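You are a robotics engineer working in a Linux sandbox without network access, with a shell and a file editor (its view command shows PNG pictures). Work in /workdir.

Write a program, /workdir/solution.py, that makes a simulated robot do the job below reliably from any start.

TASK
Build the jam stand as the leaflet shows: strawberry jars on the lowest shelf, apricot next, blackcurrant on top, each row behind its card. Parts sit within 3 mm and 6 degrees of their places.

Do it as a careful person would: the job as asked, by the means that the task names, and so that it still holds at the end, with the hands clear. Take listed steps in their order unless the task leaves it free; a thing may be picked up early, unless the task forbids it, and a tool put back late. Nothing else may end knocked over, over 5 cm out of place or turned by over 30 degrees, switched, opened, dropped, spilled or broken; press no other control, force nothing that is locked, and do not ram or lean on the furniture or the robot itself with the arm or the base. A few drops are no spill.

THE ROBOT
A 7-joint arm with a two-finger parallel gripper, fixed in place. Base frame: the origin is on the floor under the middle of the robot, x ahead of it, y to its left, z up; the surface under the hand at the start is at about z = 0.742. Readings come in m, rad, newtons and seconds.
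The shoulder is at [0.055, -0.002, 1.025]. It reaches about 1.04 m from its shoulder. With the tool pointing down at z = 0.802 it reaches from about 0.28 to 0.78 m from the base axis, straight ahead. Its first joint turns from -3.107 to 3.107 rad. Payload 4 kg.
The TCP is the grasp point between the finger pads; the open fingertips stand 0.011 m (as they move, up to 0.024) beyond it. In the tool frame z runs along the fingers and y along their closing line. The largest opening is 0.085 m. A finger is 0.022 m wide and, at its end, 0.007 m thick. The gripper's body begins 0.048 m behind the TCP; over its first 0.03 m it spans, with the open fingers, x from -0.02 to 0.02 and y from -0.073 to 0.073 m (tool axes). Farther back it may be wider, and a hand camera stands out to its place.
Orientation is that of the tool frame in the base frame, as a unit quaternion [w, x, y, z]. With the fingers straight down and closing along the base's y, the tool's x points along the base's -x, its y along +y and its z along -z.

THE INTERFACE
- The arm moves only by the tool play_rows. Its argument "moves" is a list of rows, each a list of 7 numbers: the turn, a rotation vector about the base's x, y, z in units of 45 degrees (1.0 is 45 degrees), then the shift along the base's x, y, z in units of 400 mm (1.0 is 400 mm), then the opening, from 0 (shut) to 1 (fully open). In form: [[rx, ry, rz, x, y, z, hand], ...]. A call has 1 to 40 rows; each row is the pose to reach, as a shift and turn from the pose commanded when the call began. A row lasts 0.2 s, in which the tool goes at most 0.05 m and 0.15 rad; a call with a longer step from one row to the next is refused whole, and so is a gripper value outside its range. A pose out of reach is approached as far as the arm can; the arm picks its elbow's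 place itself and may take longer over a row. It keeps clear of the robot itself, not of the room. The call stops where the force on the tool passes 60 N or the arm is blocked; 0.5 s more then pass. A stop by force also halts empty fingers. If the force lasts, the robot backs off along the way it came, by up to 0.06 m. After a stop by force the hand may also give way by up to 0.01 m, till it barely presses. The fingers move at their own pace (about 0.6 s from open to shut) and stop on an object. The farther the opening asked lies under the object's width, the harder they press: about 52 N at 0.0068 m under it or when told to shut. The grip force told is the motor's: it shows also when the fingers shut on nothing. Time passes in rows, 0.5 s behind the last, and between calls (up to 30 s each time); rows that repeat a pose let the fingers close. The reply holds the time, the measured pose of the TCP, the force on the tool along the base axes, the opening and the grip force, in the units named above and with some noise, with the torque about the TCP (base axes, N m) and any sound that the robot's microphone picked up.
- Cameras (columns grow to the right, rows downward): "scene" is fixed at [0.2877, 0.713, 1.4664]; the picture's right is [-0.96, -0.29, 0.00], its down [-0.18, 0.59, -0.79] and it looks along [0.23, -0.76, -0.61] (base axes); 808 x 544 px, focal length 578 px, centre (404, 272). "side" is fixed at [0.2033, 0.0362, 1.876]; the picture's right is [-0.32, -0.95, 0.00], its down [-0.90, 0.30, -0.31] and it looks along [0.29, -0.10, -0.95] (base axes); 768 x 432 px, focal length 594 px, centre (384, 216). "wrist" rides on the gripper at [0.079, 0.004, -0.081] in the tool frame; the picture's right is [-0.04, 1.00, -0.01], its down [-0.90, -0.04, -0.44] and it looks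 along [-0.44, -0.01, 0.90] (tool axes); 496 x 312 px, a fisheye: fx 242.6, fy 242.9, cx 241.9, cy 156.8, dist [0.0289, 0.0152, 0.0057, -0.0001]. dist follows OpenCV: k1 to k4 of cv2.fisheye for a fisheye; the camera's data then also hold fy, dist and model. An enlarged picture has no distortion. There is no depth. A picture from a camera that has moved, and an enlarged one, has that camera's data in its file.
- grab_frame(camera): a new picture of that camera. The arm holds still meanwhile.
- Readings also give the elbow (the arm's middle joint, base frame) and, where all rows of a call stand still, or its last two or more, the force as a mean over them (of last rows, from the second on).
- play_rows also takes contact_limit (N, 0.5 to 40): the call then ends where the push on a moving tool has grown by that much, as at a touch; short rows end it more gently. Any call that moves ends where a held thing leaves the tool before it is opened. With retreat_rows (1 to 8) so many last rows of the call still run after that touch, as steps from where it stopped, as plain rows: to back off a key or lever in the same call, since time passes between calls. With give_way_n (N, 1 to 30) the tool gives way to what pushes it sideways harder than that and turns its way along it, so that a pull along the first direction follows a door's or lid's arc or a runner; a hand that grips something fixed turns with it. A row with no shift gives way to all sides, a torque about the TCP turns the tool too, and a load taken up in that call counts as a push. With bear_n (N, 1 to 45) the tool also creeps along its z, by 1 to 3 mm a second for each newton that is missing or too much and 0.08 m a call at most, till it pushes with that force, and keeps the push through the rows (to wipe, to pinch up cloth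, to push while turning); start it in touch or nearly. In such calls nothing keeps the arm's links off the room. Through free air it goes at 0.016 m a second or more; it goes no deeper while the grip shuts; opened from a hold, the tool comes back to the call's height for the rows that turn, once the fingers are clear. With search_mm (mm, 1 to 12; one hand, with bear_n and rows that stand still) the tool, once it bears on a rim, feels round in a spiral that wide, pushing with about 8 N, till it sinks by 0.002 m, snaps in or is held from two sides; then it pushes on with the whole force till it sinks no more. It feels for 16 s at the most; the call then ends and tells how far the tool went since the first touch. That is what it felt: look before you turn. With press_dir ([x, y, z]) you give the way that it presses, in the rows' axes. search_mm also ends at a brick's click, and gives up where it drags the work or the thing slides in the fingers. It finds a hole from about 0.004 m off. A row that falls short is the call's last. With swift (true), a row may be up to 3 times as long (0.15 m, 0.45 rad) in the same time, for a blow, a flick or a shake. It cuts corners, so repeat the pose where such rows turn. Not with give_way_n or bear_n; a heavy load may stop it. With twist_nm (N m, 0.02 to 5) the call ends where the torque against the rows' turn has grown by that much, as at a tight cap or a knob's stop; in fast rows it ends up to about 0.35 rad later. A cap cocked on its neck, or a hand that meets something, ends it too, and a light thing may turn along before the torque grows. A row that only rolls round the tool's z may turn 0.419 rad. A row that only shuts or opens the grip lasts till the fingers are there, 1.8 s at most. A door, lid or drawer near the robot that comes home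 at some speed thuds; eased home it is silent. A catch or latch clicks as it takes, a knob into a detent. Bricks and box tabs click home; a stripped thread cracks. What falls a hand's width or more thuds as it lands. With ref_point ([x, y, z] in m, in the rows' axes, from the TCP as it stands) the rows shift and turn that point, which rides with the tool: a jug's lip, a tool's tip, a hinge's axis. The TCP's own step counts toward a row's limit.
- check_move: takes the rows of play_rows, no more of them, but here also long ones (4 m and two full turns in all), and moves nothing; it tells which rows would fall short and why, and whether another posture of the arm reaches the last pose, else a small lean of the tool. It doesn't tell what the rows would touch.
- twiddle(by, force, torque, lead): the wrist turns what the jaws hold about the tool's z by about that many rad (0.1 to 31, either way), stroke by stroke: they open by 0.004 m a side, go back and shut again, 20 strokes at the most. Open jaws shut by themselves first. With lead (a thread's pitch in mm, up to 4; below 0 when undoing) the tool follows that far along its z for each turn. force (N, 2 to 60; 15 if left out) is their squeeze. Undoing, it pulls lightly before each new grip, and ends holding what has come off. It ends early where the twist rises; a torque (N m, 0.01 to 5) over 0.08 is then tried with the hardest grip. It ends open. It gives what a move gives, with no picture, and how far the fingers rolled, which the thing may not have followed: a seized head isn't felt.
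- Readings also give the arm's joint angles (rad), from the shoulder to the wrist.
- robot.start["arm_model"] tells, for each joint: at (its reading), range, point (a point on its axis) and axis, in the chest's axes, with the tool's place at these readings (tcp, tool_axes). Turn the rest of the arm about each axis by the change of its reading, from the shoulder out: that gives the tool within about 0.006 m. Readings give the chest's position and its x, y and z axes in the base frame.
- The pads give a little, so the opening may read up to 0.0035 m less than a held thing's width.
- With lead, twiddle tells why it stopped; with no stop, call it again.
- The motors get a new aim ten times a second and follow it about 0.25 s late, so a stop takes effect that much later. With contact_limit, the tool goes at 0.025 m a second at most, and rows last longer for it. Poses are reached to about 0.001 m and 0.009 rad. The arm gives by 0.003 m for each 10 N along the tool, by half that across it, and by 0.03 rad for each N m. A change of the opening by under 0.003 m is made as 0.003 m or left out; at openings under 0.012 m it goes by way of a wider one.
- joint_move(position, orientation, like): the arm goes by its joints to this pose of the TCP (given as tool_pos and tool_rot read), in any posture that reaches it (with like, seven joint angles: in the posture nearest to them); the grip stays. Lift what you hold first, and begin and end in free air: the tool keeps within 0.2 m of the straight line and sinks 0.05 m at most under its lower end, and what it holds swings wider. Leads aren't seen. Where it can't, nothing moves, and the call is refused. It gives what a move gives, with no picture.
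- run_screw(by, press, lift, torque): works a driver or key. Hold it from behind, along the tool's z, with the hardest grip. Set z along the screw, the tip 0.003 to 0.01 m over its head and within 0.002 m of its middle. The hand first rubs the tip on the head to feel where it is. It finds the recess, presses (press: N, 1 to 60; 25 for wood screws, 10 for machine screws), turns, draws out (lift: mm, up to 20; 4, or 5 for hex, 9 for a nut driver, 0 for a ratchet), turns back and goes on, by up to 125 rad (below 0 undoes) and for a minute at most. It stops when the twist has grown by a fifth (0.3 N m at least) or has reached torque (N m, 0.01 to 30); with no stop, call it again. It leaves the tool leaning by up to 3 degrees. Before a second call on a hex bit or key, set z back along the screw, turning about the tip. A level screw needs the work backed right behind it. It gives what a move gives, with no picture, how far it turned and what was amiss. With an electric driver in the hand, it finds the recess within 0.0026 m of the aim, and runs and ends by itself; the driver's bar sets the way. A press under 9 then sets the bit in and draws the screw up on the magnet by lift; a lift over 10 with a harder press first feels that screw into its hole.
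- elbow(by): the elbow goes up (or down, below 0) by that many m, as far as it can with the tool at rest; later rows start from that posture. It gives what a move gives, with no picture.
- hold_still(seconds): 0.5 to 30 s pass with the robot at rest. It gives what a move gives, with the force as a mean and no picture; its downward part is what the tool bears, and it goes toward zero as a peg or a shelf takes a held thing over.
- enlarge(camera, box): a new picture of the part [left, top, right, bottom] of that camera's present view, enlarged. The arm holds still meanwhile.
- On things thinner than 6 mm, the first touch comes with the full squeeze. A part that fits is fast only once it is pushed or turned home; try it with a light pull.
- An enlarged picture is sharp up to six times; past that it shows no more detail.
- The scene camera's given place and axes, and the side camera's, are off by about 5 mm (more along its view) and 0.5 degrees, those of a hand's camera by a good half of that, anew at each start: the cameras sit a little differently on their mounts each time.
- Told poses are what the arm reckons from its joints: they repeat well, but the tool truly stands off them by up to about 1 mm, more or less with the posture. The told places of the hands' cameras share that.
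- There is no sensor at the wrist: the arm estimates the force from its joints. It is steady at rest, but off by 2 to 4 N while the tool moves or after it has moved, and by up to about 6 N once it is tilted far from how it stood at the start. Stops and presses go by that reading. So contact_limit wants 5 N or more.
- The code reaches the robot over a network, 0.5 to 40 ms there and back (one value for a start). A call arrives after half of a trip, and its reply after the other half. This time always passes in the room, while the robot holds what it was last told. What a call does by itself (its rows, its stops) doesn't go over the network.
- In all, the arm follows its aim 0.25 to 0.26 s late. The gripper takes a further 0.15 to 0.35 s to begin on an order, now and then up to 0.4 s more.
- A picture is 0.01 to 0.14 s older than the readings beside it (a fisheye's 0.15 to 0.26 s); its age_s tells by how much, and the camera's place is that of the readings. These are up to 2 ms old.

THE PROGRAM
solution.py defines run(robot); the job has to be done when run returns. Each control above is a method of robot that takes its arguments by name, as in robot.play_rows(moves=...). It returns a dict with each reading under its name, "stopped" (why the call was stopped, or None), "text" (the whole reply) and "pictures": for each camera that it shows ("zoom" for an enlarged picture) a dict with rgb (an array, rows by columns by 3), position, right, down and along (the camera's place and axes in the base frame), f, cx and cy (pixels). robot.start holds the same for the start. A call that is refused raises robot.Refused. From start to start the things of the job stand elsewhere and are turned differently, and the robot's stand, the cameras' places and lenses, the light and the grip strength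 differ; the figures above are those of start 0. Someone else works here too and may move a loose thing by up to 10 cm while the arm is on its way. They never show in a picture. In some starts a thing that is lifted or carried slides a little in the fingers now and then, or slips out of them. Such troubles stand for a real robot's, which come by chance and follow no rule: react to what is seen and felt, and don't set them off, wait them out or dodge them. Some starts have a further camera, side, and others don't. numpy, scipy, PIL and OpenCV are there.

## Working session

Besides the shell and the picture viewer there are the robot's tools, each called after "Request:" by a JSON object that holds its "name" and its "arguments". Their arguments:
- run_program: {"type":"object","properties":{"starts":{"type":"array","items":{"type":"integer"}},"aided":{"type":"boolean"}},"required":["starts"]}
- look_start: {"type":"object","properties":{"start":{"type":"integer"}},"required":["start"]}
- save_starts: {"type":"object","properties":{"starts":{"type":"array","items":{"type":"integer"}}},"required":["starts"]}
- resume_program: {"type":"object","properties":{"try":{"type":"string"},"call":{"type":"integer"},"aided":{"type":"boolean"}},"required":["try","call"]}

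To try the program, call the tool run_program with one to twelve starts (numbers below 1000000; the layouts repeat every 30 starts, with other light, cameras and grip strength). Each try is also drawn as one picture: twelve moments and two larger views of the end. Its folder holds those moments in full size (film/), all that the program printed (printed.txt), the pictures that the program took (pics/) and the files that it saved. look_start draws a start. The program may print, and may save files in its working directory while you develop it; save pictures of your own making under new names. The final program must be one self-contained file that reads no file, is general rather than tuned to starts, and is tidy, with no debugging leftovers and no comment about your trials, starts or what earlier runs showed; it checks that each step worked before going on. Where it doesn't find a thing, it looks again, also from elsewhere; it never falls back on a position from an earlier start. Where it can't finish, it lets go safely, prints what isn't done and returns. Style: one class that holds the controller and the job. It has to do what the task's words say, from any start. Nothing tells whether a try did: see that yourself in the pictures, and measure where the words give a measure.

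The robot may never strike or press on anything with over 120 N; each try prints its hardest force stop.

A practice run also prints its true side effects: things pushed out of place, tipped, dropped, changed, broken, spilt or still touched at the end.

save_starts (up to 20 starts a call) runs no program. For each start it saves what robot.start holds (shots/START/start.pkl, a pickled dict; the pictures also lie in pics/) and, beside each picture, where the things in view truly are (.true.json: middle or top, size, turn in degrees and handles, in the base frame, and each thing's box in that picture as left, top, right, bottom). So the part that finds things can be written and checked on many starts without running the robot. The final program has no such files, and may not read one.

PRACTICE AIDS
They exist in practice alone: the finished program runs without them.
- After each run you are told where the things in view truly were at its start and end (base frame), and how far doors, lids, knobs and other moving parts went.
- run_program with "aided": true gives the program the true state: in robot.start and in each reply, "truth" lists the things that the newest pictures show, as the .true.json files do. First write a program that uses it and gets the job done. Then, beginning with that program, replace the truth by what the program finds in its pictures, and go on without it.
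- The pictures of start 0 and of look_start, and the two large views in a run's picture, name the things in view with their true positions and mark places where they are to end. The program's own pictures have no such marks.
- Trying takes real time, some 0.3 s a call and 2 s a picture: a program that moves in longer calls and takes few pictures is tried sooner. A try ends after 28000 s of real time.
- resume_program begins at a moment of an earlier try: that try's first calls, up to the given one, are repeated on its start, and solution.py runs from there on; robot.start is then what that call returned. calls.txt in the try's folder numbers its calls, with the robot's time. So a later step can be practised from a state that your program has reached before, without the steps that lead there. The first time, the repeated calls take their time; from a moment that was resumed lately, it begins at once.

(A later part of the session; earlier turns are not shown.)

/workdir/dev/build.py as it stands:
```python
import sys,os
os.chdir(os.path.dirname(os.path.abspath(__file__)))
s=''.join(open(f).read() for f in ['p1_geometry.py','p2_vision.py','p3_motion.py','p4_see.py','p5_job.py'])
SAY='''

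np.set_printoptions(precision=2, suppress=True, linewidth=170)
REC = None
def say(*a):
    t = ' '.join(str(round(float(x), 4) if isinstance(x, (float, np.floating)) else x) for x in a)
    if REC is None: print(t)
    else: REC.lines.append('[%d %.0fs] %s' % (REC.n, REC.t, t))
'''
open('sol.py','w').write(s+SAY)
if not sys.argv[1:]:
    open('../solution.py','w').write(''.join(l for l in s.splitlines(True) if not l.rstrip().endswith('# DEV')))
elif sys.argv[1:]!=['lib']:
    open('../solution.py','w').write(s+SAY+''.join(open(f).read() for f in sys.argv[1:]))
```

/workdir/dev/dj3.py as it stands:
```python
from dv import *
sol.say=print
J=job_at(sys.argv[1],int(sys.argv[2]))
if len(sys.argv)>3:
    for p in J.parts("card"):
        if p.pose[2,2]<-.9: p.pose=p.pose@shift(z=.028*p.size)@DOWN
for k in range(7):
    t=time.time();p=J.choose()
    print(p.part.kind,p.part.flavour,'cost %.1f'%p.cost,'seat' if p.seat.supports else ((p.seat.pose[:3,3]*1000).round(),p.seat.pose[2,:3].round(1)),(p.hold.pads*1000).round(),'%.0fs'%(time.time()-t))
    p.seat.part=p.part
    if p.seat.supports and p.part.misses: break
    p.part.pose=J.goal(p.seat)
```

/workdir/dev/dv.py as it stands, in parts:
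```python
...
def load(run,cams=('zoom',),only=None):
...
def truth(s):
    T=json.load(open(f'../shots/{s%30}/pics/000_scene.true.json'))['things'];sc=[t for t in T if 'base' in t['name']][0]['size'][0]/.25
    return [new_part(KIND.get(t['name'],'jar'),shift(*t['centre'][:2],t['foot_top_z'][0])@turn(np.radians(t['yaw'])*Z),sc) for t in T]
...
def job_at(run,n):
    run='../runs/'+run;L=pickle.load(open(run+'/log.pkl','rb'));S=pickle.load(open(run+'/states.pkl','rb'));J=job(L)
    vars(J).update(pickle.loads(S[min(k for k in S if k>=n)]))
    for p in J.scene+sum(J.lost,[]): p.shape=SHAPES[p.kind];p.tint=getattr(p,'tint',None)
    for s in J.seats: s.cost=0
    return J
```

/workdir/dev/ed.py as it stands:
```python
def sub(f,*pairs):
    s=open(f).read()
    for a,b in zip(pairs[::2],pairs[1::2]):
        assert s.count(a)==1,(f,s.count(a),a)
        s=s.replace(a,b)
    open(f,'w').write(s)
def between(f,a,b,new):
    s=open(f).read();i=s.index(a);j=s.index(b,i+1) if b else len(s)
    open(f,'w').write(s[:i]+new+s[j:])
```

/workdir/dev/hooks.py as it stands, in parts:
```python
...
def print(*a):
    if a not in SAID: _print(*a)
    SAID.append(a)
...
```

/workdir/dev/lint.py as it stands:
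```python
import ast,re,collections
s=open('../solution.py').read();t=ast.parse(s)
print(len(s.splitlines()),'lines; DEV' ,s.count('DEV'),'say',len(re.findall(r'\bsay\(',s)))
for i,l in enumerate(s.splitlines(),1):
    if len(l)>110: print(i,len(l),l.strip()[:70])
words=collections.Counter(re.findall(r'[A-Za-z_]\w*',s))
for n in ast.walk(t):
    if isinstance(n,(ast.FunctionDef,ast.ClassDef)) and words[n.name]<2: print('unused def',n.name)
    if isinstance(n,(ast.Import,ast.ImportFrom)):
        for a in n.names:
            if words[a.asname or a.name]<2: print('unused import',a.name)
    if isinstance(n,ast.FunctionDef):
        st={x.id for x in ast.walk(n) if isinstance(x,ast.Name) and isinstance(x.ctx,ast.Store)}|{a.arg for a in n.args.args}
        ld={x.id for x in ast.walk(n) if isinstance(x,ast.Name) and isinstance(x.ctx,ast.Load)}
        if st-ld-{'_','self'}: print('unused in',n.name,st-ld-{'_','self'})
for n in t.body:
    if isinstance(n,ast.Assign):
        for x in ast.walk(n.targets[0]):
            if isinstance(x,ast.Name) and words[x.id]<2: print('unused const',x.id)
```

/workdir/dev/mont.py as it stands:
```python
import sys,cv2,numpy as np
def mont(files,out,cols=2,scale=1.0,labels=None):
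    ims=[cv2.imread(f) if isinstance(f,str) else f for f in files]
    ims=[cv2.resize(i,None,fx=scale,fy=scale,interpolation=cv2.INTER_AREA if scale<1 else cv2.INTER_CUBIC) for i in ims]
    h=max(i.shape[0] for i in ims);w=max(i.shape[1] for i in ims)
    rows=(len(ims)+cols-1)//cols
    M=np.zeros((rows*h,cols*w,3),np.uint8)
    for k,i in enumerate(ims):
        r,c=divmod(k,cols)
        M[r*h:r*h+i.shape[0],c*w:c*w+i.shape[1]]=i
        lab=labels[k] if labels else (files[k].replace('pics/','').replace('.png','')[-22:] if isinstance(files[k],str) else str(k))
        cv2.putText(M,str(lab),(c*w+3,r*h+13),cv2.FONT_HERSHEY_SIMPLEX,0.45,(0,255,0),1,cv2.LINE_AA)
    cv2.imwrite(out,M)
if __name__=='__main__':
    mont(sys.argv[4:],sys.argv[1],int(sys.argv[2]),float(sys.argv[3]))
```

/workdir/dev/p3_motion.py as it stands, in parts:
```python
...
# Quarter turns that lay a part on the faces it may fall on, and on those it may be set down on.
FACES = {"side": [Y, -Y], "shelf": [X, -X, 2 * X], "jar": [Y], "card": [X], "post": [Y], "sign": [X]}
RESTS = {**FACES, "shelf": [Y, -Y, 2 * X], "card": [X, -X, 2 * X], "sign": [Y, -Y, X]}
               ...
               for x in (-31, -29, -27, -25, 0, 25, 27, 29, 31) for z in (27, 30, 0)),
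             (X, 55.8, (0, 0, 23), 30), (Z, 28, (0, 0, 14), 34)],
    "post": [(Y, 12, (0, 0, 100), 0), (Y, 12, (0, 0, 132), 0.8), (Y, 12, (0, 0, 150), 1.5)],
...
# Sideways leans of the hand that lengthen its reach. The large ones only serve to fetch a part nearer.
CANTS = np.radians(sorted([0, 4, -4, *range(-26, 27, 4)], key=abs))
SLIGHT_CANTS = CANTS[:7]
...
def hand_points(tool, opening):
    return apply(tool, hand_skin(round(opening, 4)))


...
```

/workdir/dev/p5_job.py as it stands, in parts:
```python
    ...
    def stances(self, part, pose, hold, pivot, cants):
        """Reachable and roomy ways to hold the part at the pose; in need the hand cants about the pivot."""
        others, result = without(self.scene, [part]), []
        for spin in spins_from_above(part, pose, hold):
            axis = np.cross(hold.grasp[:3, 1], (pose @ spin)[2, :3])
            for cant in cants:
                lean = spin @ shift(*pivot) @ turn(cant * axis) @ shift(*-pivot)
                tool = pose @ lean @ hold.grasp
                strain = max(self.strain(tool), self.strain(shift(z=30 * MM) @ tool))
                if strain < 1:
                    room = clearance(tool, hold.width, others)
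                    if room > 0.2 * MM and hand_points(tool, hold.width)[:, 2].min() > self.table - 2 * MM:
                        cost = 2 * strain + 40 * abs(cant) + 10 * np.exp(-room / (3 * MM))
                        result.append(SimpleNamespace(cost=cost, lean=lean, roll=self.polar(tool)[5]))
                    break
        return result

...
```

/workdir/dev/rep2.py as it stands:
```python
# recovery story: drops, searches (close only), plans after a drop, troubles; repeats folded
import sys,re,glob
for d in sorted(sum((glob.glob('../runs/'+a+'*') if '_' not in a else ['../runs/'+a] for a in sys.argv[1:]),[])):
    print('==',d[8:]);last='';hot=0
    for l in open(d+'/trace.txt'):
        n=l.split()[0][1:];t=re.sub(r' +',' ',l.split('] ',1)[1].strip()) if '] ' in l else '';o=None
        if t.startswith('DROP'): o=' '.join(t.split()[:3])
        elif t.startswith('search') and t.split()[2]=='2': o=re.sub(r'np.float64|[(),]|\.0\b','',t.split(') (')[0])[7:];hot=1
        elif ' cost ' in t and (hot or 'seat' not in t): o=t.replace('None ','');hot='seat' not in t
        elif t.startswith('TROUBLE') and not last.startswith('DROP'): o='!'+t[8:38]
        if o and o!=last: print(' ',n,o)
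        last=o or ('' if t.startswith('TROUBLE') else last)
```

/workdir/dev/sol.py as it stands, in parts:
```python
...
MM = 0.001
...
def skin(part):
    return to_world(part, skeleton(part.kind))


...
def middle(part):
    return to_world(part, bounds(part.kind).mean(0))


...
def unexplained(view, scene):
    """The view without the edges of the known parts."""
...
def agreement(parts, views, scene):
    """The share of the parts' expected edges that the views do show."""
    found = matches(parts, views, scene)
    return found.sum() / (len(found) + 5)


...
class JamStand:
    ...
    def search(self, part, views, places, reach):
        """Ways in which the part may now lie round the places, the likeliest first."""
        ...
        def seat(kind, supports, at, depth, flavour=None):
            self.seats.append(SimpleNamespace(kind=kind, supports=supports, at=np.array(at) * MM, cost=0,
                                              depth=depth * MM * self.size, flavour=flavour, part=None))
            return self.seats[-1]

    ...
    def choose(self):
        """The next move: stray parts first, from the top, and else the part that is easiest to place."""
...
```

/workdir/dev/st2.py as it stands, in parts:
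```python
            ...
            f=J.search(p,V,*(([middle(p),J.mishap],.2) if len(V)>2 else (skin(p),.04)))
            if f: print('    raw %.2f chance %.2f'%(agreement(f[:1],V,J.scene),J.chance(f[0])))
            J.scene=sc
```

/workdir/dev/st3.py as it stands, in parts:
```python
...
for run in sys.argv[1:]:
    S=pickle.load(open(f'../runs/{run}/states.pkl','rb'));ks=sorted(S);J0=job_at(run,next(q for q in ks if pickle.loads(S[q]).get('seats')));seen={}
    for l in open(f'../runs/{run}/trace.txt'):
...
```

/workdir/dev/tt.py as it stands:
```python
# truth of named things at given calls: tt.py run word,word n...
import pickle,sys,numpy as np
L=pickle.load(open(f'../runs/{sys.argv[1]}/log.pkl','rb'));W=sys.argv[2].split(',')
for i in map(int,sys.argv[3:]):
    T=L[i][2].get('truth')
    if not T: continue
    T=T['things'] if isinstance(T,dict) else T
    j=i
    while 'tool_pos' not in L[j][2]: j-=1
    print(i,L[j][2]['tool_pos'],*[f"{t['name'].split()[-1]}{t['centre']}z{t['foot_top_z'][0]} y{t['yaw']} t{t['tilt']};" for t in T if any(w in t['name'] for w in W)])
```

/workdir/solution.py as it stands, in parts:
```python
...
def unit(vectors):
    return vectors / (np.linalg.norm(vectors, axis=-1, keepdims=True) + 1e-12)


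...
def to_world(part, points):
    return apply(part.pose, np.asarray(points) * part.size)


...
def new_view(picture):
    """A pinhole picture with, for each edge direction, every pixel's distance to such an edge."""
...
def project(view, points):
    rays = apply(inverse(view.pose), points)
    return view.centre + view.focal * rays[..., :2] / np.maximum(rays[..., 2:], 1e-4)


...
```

Request:
{"name": "run_program", "arguments": {"starts": [54,57,58], "aided": true}}

```text
start 54: the program ran to its end; ended at 1165 s after 579 calls; force stops 0; side effects: none; picture: runs/027_start54/film.png
truly, at the start (base frame, m): jam stand base middle [0.552, 0.056, 0.756], turned -69.0 degrees; stepped side middle [0.283, 0.031, 0.79], turned -162.0 degrees; sign post middle [0.661, -0.086, 0.832], turned 117.0 degrees; stepped side middle [0.382, 0.062, 0.79], turned -162.0 degrees; sign post middle [0.685, -0.131, 0.832], turned 162.0 degrees; jar shelf middle [0.256, 0.307, 0.747], turned 100.0 degrees; flavour card middle [0.723, -0.251, 0.765], turned 118.0 degrees; strawberry jam jar middle [0.511, -0.152, 0.76], turned -91.0 degrees; strawberry jam jar middle [0.525, -0.221, 0.76], turned -39.0 degrees; strawberry jam jar middle [0.402, -0.242, 0.76], turned -88.0 degrees; jar shelf middle [0.355, 0.301, 0.747], turned -74.0 degrees; flavour card middle [0.747, -0.201, 0.765], turned 118.0 degrees; apricot jam jar middle [0.461, -0.367, 0.76], turned -49.0 degrees; apricot jam jar middle [0.431, -0.148, 0.76], turned -89.0 degrees; apricot jam jar middle [0.613, -0.297, 0.76], turned -66.0 degrees; jar shelf middle [0.442, 0.336, 0.747], turned -70.0 degrees
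truly, at the end (base frame, m): jam stand base middle [0.552, 0.056, 0.756], turned -69.0 degrees; stepped side middle [0.583, -0.045, 0.798], turned -69.0 degrees; sign post middle [0.661, -0.085, 0.832], turned 117.0 degrees; stepped side middle [0.507, 0.151, 0.798], turned -69.0 degrees; sign post middle [0.685, -0.13, 0.832], turned 163.0 degrees; jar shelf middle [0.602, 0.075, 0.843], turned -69.0 degrees; flavour card middle [0.721, -0.302, 0.768], turned 117.0 degrees; strawberry jam jar middle [0.469, 0.092, 0.804], turned -38.0 degrees; strawberry jam jar middle [0.516, -0.027, 0.804], turned 34.0 degrees; strawberry jam jar middle [0.493, 0.033, 0.804], turned -65.0 degrees; jar shelf middle [0.488, 0.031, 0.785], turned -69.0 degrees; flavour card middle [0.748, -0.2, 0.765], turned 119.0 degrees; apricot jam jar middle [0.574, -0.005, 0.833], turned 3.0 degrees; apricot jam jar middle [0.527, 0.113, 0.833], turned -55.0 degrees; apricot jam jar middle [0.55, 0.055, 0.833], turned -33.0 degrees; jar shelf middle [0.545, 0.053, 0.814], turned -69.0 degrees
Looking again: the card is not in the hand as it should be.
Looking again: a card was not found.
Not done: strawberry card, apricot card, blackcurrant card, post, post, sign
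real 1586 cpu 454

start 57: the program ran to its end; ended at 1341 s after 744 calls; force stops 1, the hardest at 60 N; side effects: none; picture: runs/027_start57/film.png
truly, at the start (base frame, m): jam stand base middle [0.464, 0.323, 0.753], turned 148.0 degrees; stepped side middle [0.331, 0.156, 0.786], turned -133.0 degrees; sign post middle [0.649, 0.263, 0.826], turned -47.0 degrees; stepped side middle [0.371, 0.173, 0.786], turned -135.0 degrees; sign post middle [0.68, 0.224, 0.826], turned -53.0 degrees; jar shelf middle [0.149, 0.335, 0.744], turned -46.0 degrees; flavour card middle [0.752, 0.169, 0.762], turned 129.0 degrees; strawberry jam jar middle [0.593, 0.062, 0.757], turned -61.0 degrees; strawberry jam jar middle [0.517, 0.105, 0.757], turned -9.0 degrees; strawberry jam jar middle [0.686, 0.065, 0.757], turned -42.0 degrees; jar shelf middle [0.179, 0.443, 0.744], turned -37.0 degrees; flavour card middle [0.737, 0.117, 0.762], turned 129.0 degrees; apricot jam jar middle [0.452, 0.046, 0.757], turned -121.0 degrees; apricot jam jar middle [0.575, 0.171, 0.757], turned -78.0 degrees; apricot jam jar middle [0.649, 0.108, 0.757], turned -52.0 degrees; jar shelf middle [0.249, 0.508, 0.744], turned -41.0 degrees
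truly, at the end (base frame, m): jam stand base middle [0.464, 0.323, 0.753], turned 148.0 degrees; stepped side middle [0.555, 0.276, 0.794], turned 148.0 degrees; sign post middle [0.471, 0.204, 0.829], turned -89.0 degrees; stepped side middle [0.381, 0.384, 0.794], turned 148.0 degrees; sign post middle [0.353, 0.277, 0.829], turned -17.0 degrees; jar shelf middle [0.468, 0.33, 0.809], turned 148.0 degrees; flavour card middle [0.512, 0.399, 0.792], turned 148.0 degrees; strawberry jam jar middle [0.549, 0.343, 0.799], turned -36.0 degrees; strawberry jam jar middle [0.497, 0.376, 0.799], turned 21.0 degrees; strawberry jam jar middle [0.444, 0.407, 0.799], turned 31.0 degrees; jar shelf middle [0.5, 0.38, 0.781], turned 148.0 degrees; flavour card middle [0.48, 0.35, 0.82], turned -32.0 degrees; apricot jam jar middle [0.517, 0.293, 0.827], turned -93.0 degrees; apricot jam jar middle [0.413, 0.358, 0.827], turned -8.0 degrees; apricot jam jar middle [0.465, 0.326, 0.827], turned -27.0 degrees; jar shelf middle [0.437, 0.28, 0.837], turned 148.0 degrees
Looking again: the shelf is not in the hand as it should be.
Looking again: the card is not in the hand as it should be.
The jam stand is built.
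real 2102 cpu 627

start 58: the program ran to its end; ended at 1233 s after 589 calls; force stops 0; side effects: none; picture: runs/027_start58/film.png
truly, at the start (base frame, m): jam stand base middle [0.513, 0.035, 0.75], turned -90.0 degrees; stepped side middle [0.286, 0.018, 0.782], turned 176.0 degrees; sign post middle [0.567, -0.172, 0.821], turned 87.0 degrees; stepped side middle [0.354, 0.032, 0.782], turned 164.0 degrees; sign post middle [0.568, -0.22, 0.821], turned -137.0 degrees; jar shelf middle [0.32, 0.283, 0.741], turned -94.0 degrees; flavour card middle [0.548, -0.335, 0.759], turned 90.0 degrees; strawberry jam jar middle [0.435, -0.279, 0.754], turned -79.0 degrees; strawberry jam jar middle [0.349, -0.197, 0.754], turned -104.0 degrees; strawberry jam jar middle [0.477, -0.152, 0.754], turned -98.0 degrees; jar shelf middle [0.434, 0.29, 0.741], turned -86.0 degrees; flavour card middle [0.589, -0.304, 0.759], turned 90.0 degrees; apricot jam jar middle [0.259, -0.266, 0.754], turned -76.0 degrees; apricot jam jar middle [0.263, -0.34, 0.754], turned -121.0 degrees; apricot jam jar middle [0.438, -0.223, 0.754], turned -110.0 degrees; jar shelf middle [0.565, 0.298, 0.741], turned -87.0 degrees
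truly, at the end (base frame, m): jam stand base middle [0.513, 0.035, 0.75], turned -90.0 degrees; stepped side middle [0.505, -0.064, 0.789], turned -90.0 degrees; sign post middle [0.567, -0.172, 0.821], turned 87.0 degrees; stepped side middle [0.505, 0.133, 0.789], turned -90.0 degrees; sign post middle [0.568, -0.22, 0.821], turned -137.0 degrees; jar shelf middle [0.562, 0.034, 0.831], turned -90.0 degrees; flavour card middle [0.531, -0.192, 0.748], turned 91.0 degrees; strawberry jam jar middle [0.454, 0.035, 0.795], turned -21.0 degrees; strawberry jam jar middle [0.453, -0.024, 0.795], turned -40.0 degrees; strawberry jam jar middle [0.453, 0.094, 0.795], turned -27.0 degrees; jar shelf middle [0.505, 0.034, 0.805], turned -90.0 degrees; flavour card middle [0.483, 0.034, 0.815], turned 90.0 degrees; apricot jam jar middle [0.511, -0.026, 0.822], turned -34.0 degrees; apricot jam jar middle [0.511, 0.093, 0.822], turned -53.0 degrees; apricot jam jar middle [0.511, 0.034, 0.822], turned -80.0 degrees; jar shelf middle [0.448, 0.035, 0.778], turned -90.0 degrees
Looking again: the card is not in the hand as it should be.
Looking again: the hand can't get at the card.
Not done: strawberry card, post, post, sign
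real 1717 cpu 533
```

```bash
cd /workdir/dev && export OMP_NUM_THREADS=1 OPENBLAS_NUM_THREADS=1 && python3 rep2.py 027 | grep -v "!a card\|card 2$" | cut -c1-80; grep "search card" ../runs/027_start54/trace.txt | head -5 | sed 's/np.float64//g;s/\.0\b//g' | cut -c1-150; python3 - <<'E'
import pickle
L=pickle.load(open('../runs/027_start57/log.pkl','rb'))
for i,(n,kw,r) in enumerate(L):
    if r.get('stopped') and 'contact_limit' not in kw and 'force' in r['stopped'] or '60' in (r.get('stopped') or ''):
        for j in (i-2,i-1,i,i+1): print(j,L[j][0],len(L[j][1].get('moves',[])),L[j][1].get('contact_limit'),L[j][2].get('tool_pos'),L[j][2].get('grip_width'),L[j][2].get('contact_force'),(L[j][2].get('stopped') or '')[:70])
E
```

```text
== 027_start54
  112 shelf [0. 0. 1.] cost 9.25 [ 0. 0. 19.43] pitch 10
  132 shelf seat cost 0.35 [ 0. 0. 15.34] pitch 1
  350 DROP card 0.47
  387 card 2 0.4 18 [725 -317 752] [0 0 1]
  419 card 2 0.38 13 [725 -317 752] [-0 -0 1]
  451 card 2 0.36 10 [723 -298 764] [-0 -0 1]
  483 card 2 0.38 15 [725 -317 752] [-0 -0 1]
  515 card 2 0.4 5 [722 -301 768] [0.54 -0.01 0.84]
  547 card 2 0.47 24 [724 -310 770] [-0.59 0.04 0.81]
  578 card 2 0.39 16 [725 -318 752] [0 0 1]
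== 027_start57
  109 shelf [0. 0. 1.] cost 9.01 [ 0. 0. 18.83] pitch 1
  117 !the shelf is not in the hand a
  145 shelf [0. 0. 1.] cost 8.99 [ 0. 0. 18.83] pitch 1
  154 !the shelf is not in the hand a
  182 shelf seat cost 3.73 [-14.86 0. 14.86] pitch 1
  419 DROP card 0.5
  455 card 2 0.87 138 [597 196 738] [0 1 -0]
  455 card apricot [ 0. -1. 0.] cost 78.68 [ 0. 0. 13.87] pitch 90
  479 card apricot [0. 0. 1.] cost 42.5 [ 0. 0. 22.79] pitch 50
  500 card apricot seat cost 3.16 [-28.74 0. 29.73] pitch 1
  577 DROP pitch 0.0692
  639 DROP pitch -0.0847
  677 sign [0. 0. 1.] cost 12.92 [ 0. 0. 29.73] pitch 1
  697 sign seat cost 0.14 [ 0. 0. 29.73] pitch 1
== 027_start58
  113 shelf [0. 0. 1.] cost 8.94 [ 0. 0. 18.17] pitch 1
  135 shelf seat cost 0.39 [ 0. 0. 14.34] pitch 1
  351 DROP card 0.52
  388 card 2 0.6 76 [532 -193 747] [-0.04 0.18 0.98]
  388 card blackcurrant seat cost 6.67 [29.64 0. 28.68] pitch 1
  428 !the hand can't get at the card
  486 card 2 0.58 69 [532 -193 747] [-0.04 0.18 0.98]
  486 !the hand can't get at the card
[381 628s] search card 8
[387 669s] search card 2 ((0.4), 18, [725, -317, 752], [0, 0, 1])
[413 712s] search card 8
[419 753s] search card 2 ((0.38), 13, [725, -317, 752], [-0, -0, 1]) ((0.39), 2, [724, -307, 762], [-0.58, -0.01, 0.81])
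[445 795s] search card 8
150 hold_still 0 None [0.2546, 0.5153, 0.7825] 0.0742 [0.2, 1.1, -0.8] 
151 play_rows 4 7 [0.2553, 0.5154, 0.7627] 0.0742 [0.4, 0.7, 0.0] 
152 play_rows 1 None [0.2556, 0.5151, 0.7637] 0.0573 [-0.3, 0.3, -0.8] stopped in row 1: the force on the tool passed its limit at 60 N (the 
153 hold_still 0 None [0.2555, 0.5152, 0.7637] 0.057 [-0.2, 0.2, -0.7] 
```

```bash
cd /workdir/dev && export OMP_NUM_THREADS=1 OPENBLAS_NUM_THREADS=1 && python3 - <<'E'
from ed import *
sub('p3_motion.py','sorted([0, 4, -4, *range(-26, 27, 4)], key=abs)','sorted(range(-26, 27, 2), key=abs)',
'(X, 55.8, (0, 0, 23), 30), (Z, 28','*((X, 55.8, (0, y, 23), 30 + abs(y)) for y in (0, -8, 8)), (Z, 28')
sub('p5_job.py','''                    if room > 0.2 * MM and hand_points(tool, hold.width)[:, 2].min() > self.table - 2 * MM:
''','''                    height = hand_points(tool, hold.width)[:, 2].min() - self.table
                    if room > 0.2 * MM and height > (26 * abs(cant) - 2) * MM:
''')
E
python3 build.py lib; sed -n '/^def try_steps/,/^def track/p' p2_vision.py | grep -A14 "^def tumble"; sed -i 's/range(7)/range(int(__import__("os").environ.get("K",7)))/' dj3.py; (K=2 timeout 560 python3 -u dj3.py 027_start58 429 2>&1 | grep -v "^ \|Trace" > o1.txt) & for n in 370 582; do K=1 timeout 280 python3 -u dj3.py 022_start50 $n 2>&1 | grep -v "^ \|Trace"; done; wait; cat o1.txt; python3 tt.py 027_start54 card 387
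```

```text
def tumble(part, views, scene):
    """Moves and tilts a part in every way to where its edges fit best."""
    chance = np.random.default_rng(0)
    for reach in np.geomspace(10 * MM, 2 * MM, 7):
        steps = chance.normal(size=(400, 6)) * reach * np.repeat([0.5, 0.7 / extent(part)], 3)
        try_steps([part], views, scene, level_frame(part), np.r_[steps, 0 * steps[:1]], reach / 2)
    refine([part], views, scene, level_frame(part), [5 * MM] * 3 + [0.1] * 3)


def edge_offsets(view, points, normals, reach):
    """Pixels from each point to the edge beside it, and a weight for each."""
    along = np.arange(-reach - 3, reach + 3.1, 0.5)
    lines = project(view, points)[:, None] + along[:, None] * normals[:, None]
    beside = normals[:, None, ::-1] * [1, -1]
    light = cv2.LUT(view.rgb, np.linspace(0, 1, 256, dtype=np.float32) ** 2.2)
card apricot cost 7.9 seat [-31.   0.  30.] 31s
sol.Trouble: the hand can't get at the card
card strawberry cost 51.0 (array([ 262., -342.,  734.]), array([0., 0., 1.])) [ 0.  8. 22.] 174s
card strawberry cost 3.3 seat [-30.   0.  29.] 3s
387 [0.694, -0.2178, 0.8783] card[0.721, -0.302, 0.768]z0.739 y117.0 t90; card[0.748, -0.2, 0.765]z0.751 y119.0 t0;
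```

```bash
cd /workdir/dev && export OMP_NUM_THREADS=1 OPENBLAS_NUM_THREADS=1 && python3 - <<'E'
from ed import *
sub('p3_motion.py','"jar": [Y], "card": [X], "post"','"jar": [Y], "card": [X, Y], "post"')
E
python3 build.py lib; cat > st4.py <<'E'
from dv import *
run='027_start54';S=pickle.load(open(f'../runs/{run}/states.pkl','rb'));ks=sorted(S);J0=job_at(run,next(q for q in ks if pickle.loads(S[q]).get('seats')))
for n,k in ((381,8),(387,2),(419,2)):
    J=job_at(run,387);V,L=load('../runs/'+run,only=ks[:8]+[q for q in ks if q<=n][-k:])
    for v in V: v.pose=v.told@J.mount
    J.backdrop=[unexplained(v,J0.scene) for v in V[:8]];V=V[8:];p=J.lost[0][0]
    sol.say=lambda *x:print(n,str(x[3:]).replace('np.float64','').replace('.0,',',').replace('.0]',']'))
    f=J.search(p,V,*(([middle(p),J.mishap],.2) if k>2 else (skin(p),.04)))
    if f: print('raw %.2f'%agreement(f[:1],V,J.scene))
p.pose=f[0].pose;J.scene.append(p);sol.say=lambda *a:0;pl=J.choose();print(pl.part is p,pl.cost,bool(pl.seat.supports),pl.hold.pads)
E
timeout 560 python3 -u st4.py
```

```text
381 (((0.73), 133, [723, -303, 766], [1, 0, -0]), ((0.74), 117, [723, -303, 767], [-1, -0, -0.01]))
raw 0.75
387 (((0.8), 114, [722, -302, 766], [1, 0, 0]), ((0.82), 103, [722, -302, 768], [-1, -0.01, -0.01]))
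raw 0.82
419 (((0.77), 106, [722, -302, 766], [-1, -0, 0]), ((0.81), 99, [722, -302, 769], [1, 0.01, -0.01]))
raw 0.78
True 8.198581706469247 False [-0.028  0.     0.028]
```

```bash
cd /workdir/dev && python3 build.py && python3 lint.py && cp ../solution.py final_b.py
cat > fin2.py <<'E'
# crops of the finished stand from the last tour of unaided runs: fin2.py views run...
from dv import *
ims=[];lab=[]
for r in sys.argv[2:]:
    F=sorted(glob.glob(f'../runs/{r}/pics/*_zoom.png'),key=lambda f:int(f.split('/')[-1].split('_')[0]))[-8:]
    V=[new_view(dict(json.load(open(f[:-3]+'json')),rgb=cv2.imread(f)[:,:,::-1])) for f in F]
    F0=sorted(glob.glob(f'../runs/{r}/pics/*_zoom.png'),key=lambda f:int(f.split('/')[-1].split('_')[0]))
    b=truth(int(r.split('start')[1]))[0];c3=to_world(b,[0,0,.09]);C=[]
    for v in V:
        c=project(v,c3);rr=v.focal*0.18/((c3-v.pose[:3,3])@v.pose[:3,2]);k=160/rr
        C.append((np.linalg.norm(c-[248,200])-150*(unit(v.pose[:3,3]-c3)@-b.pose[:3,1]),cv2.warpAffine(v.rgb[:,:,::-1].copy(),np.array([[k,0,160-k*c[0]],[0,k,160-k*c[1]]]),(320,320),flags=cv2.INTER_CUBIC)))
    C.sort(key=lambda c:c[0]);ims+=[c[1] for c in C[:int(sys.argv[1])]];lab+=[r[9:]]*int(sys.argv[1])
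mont(ims,'a.png',4,1,lab)
E
```

```text
1500 lines; DEV 0 say 0
unused def __init__
```

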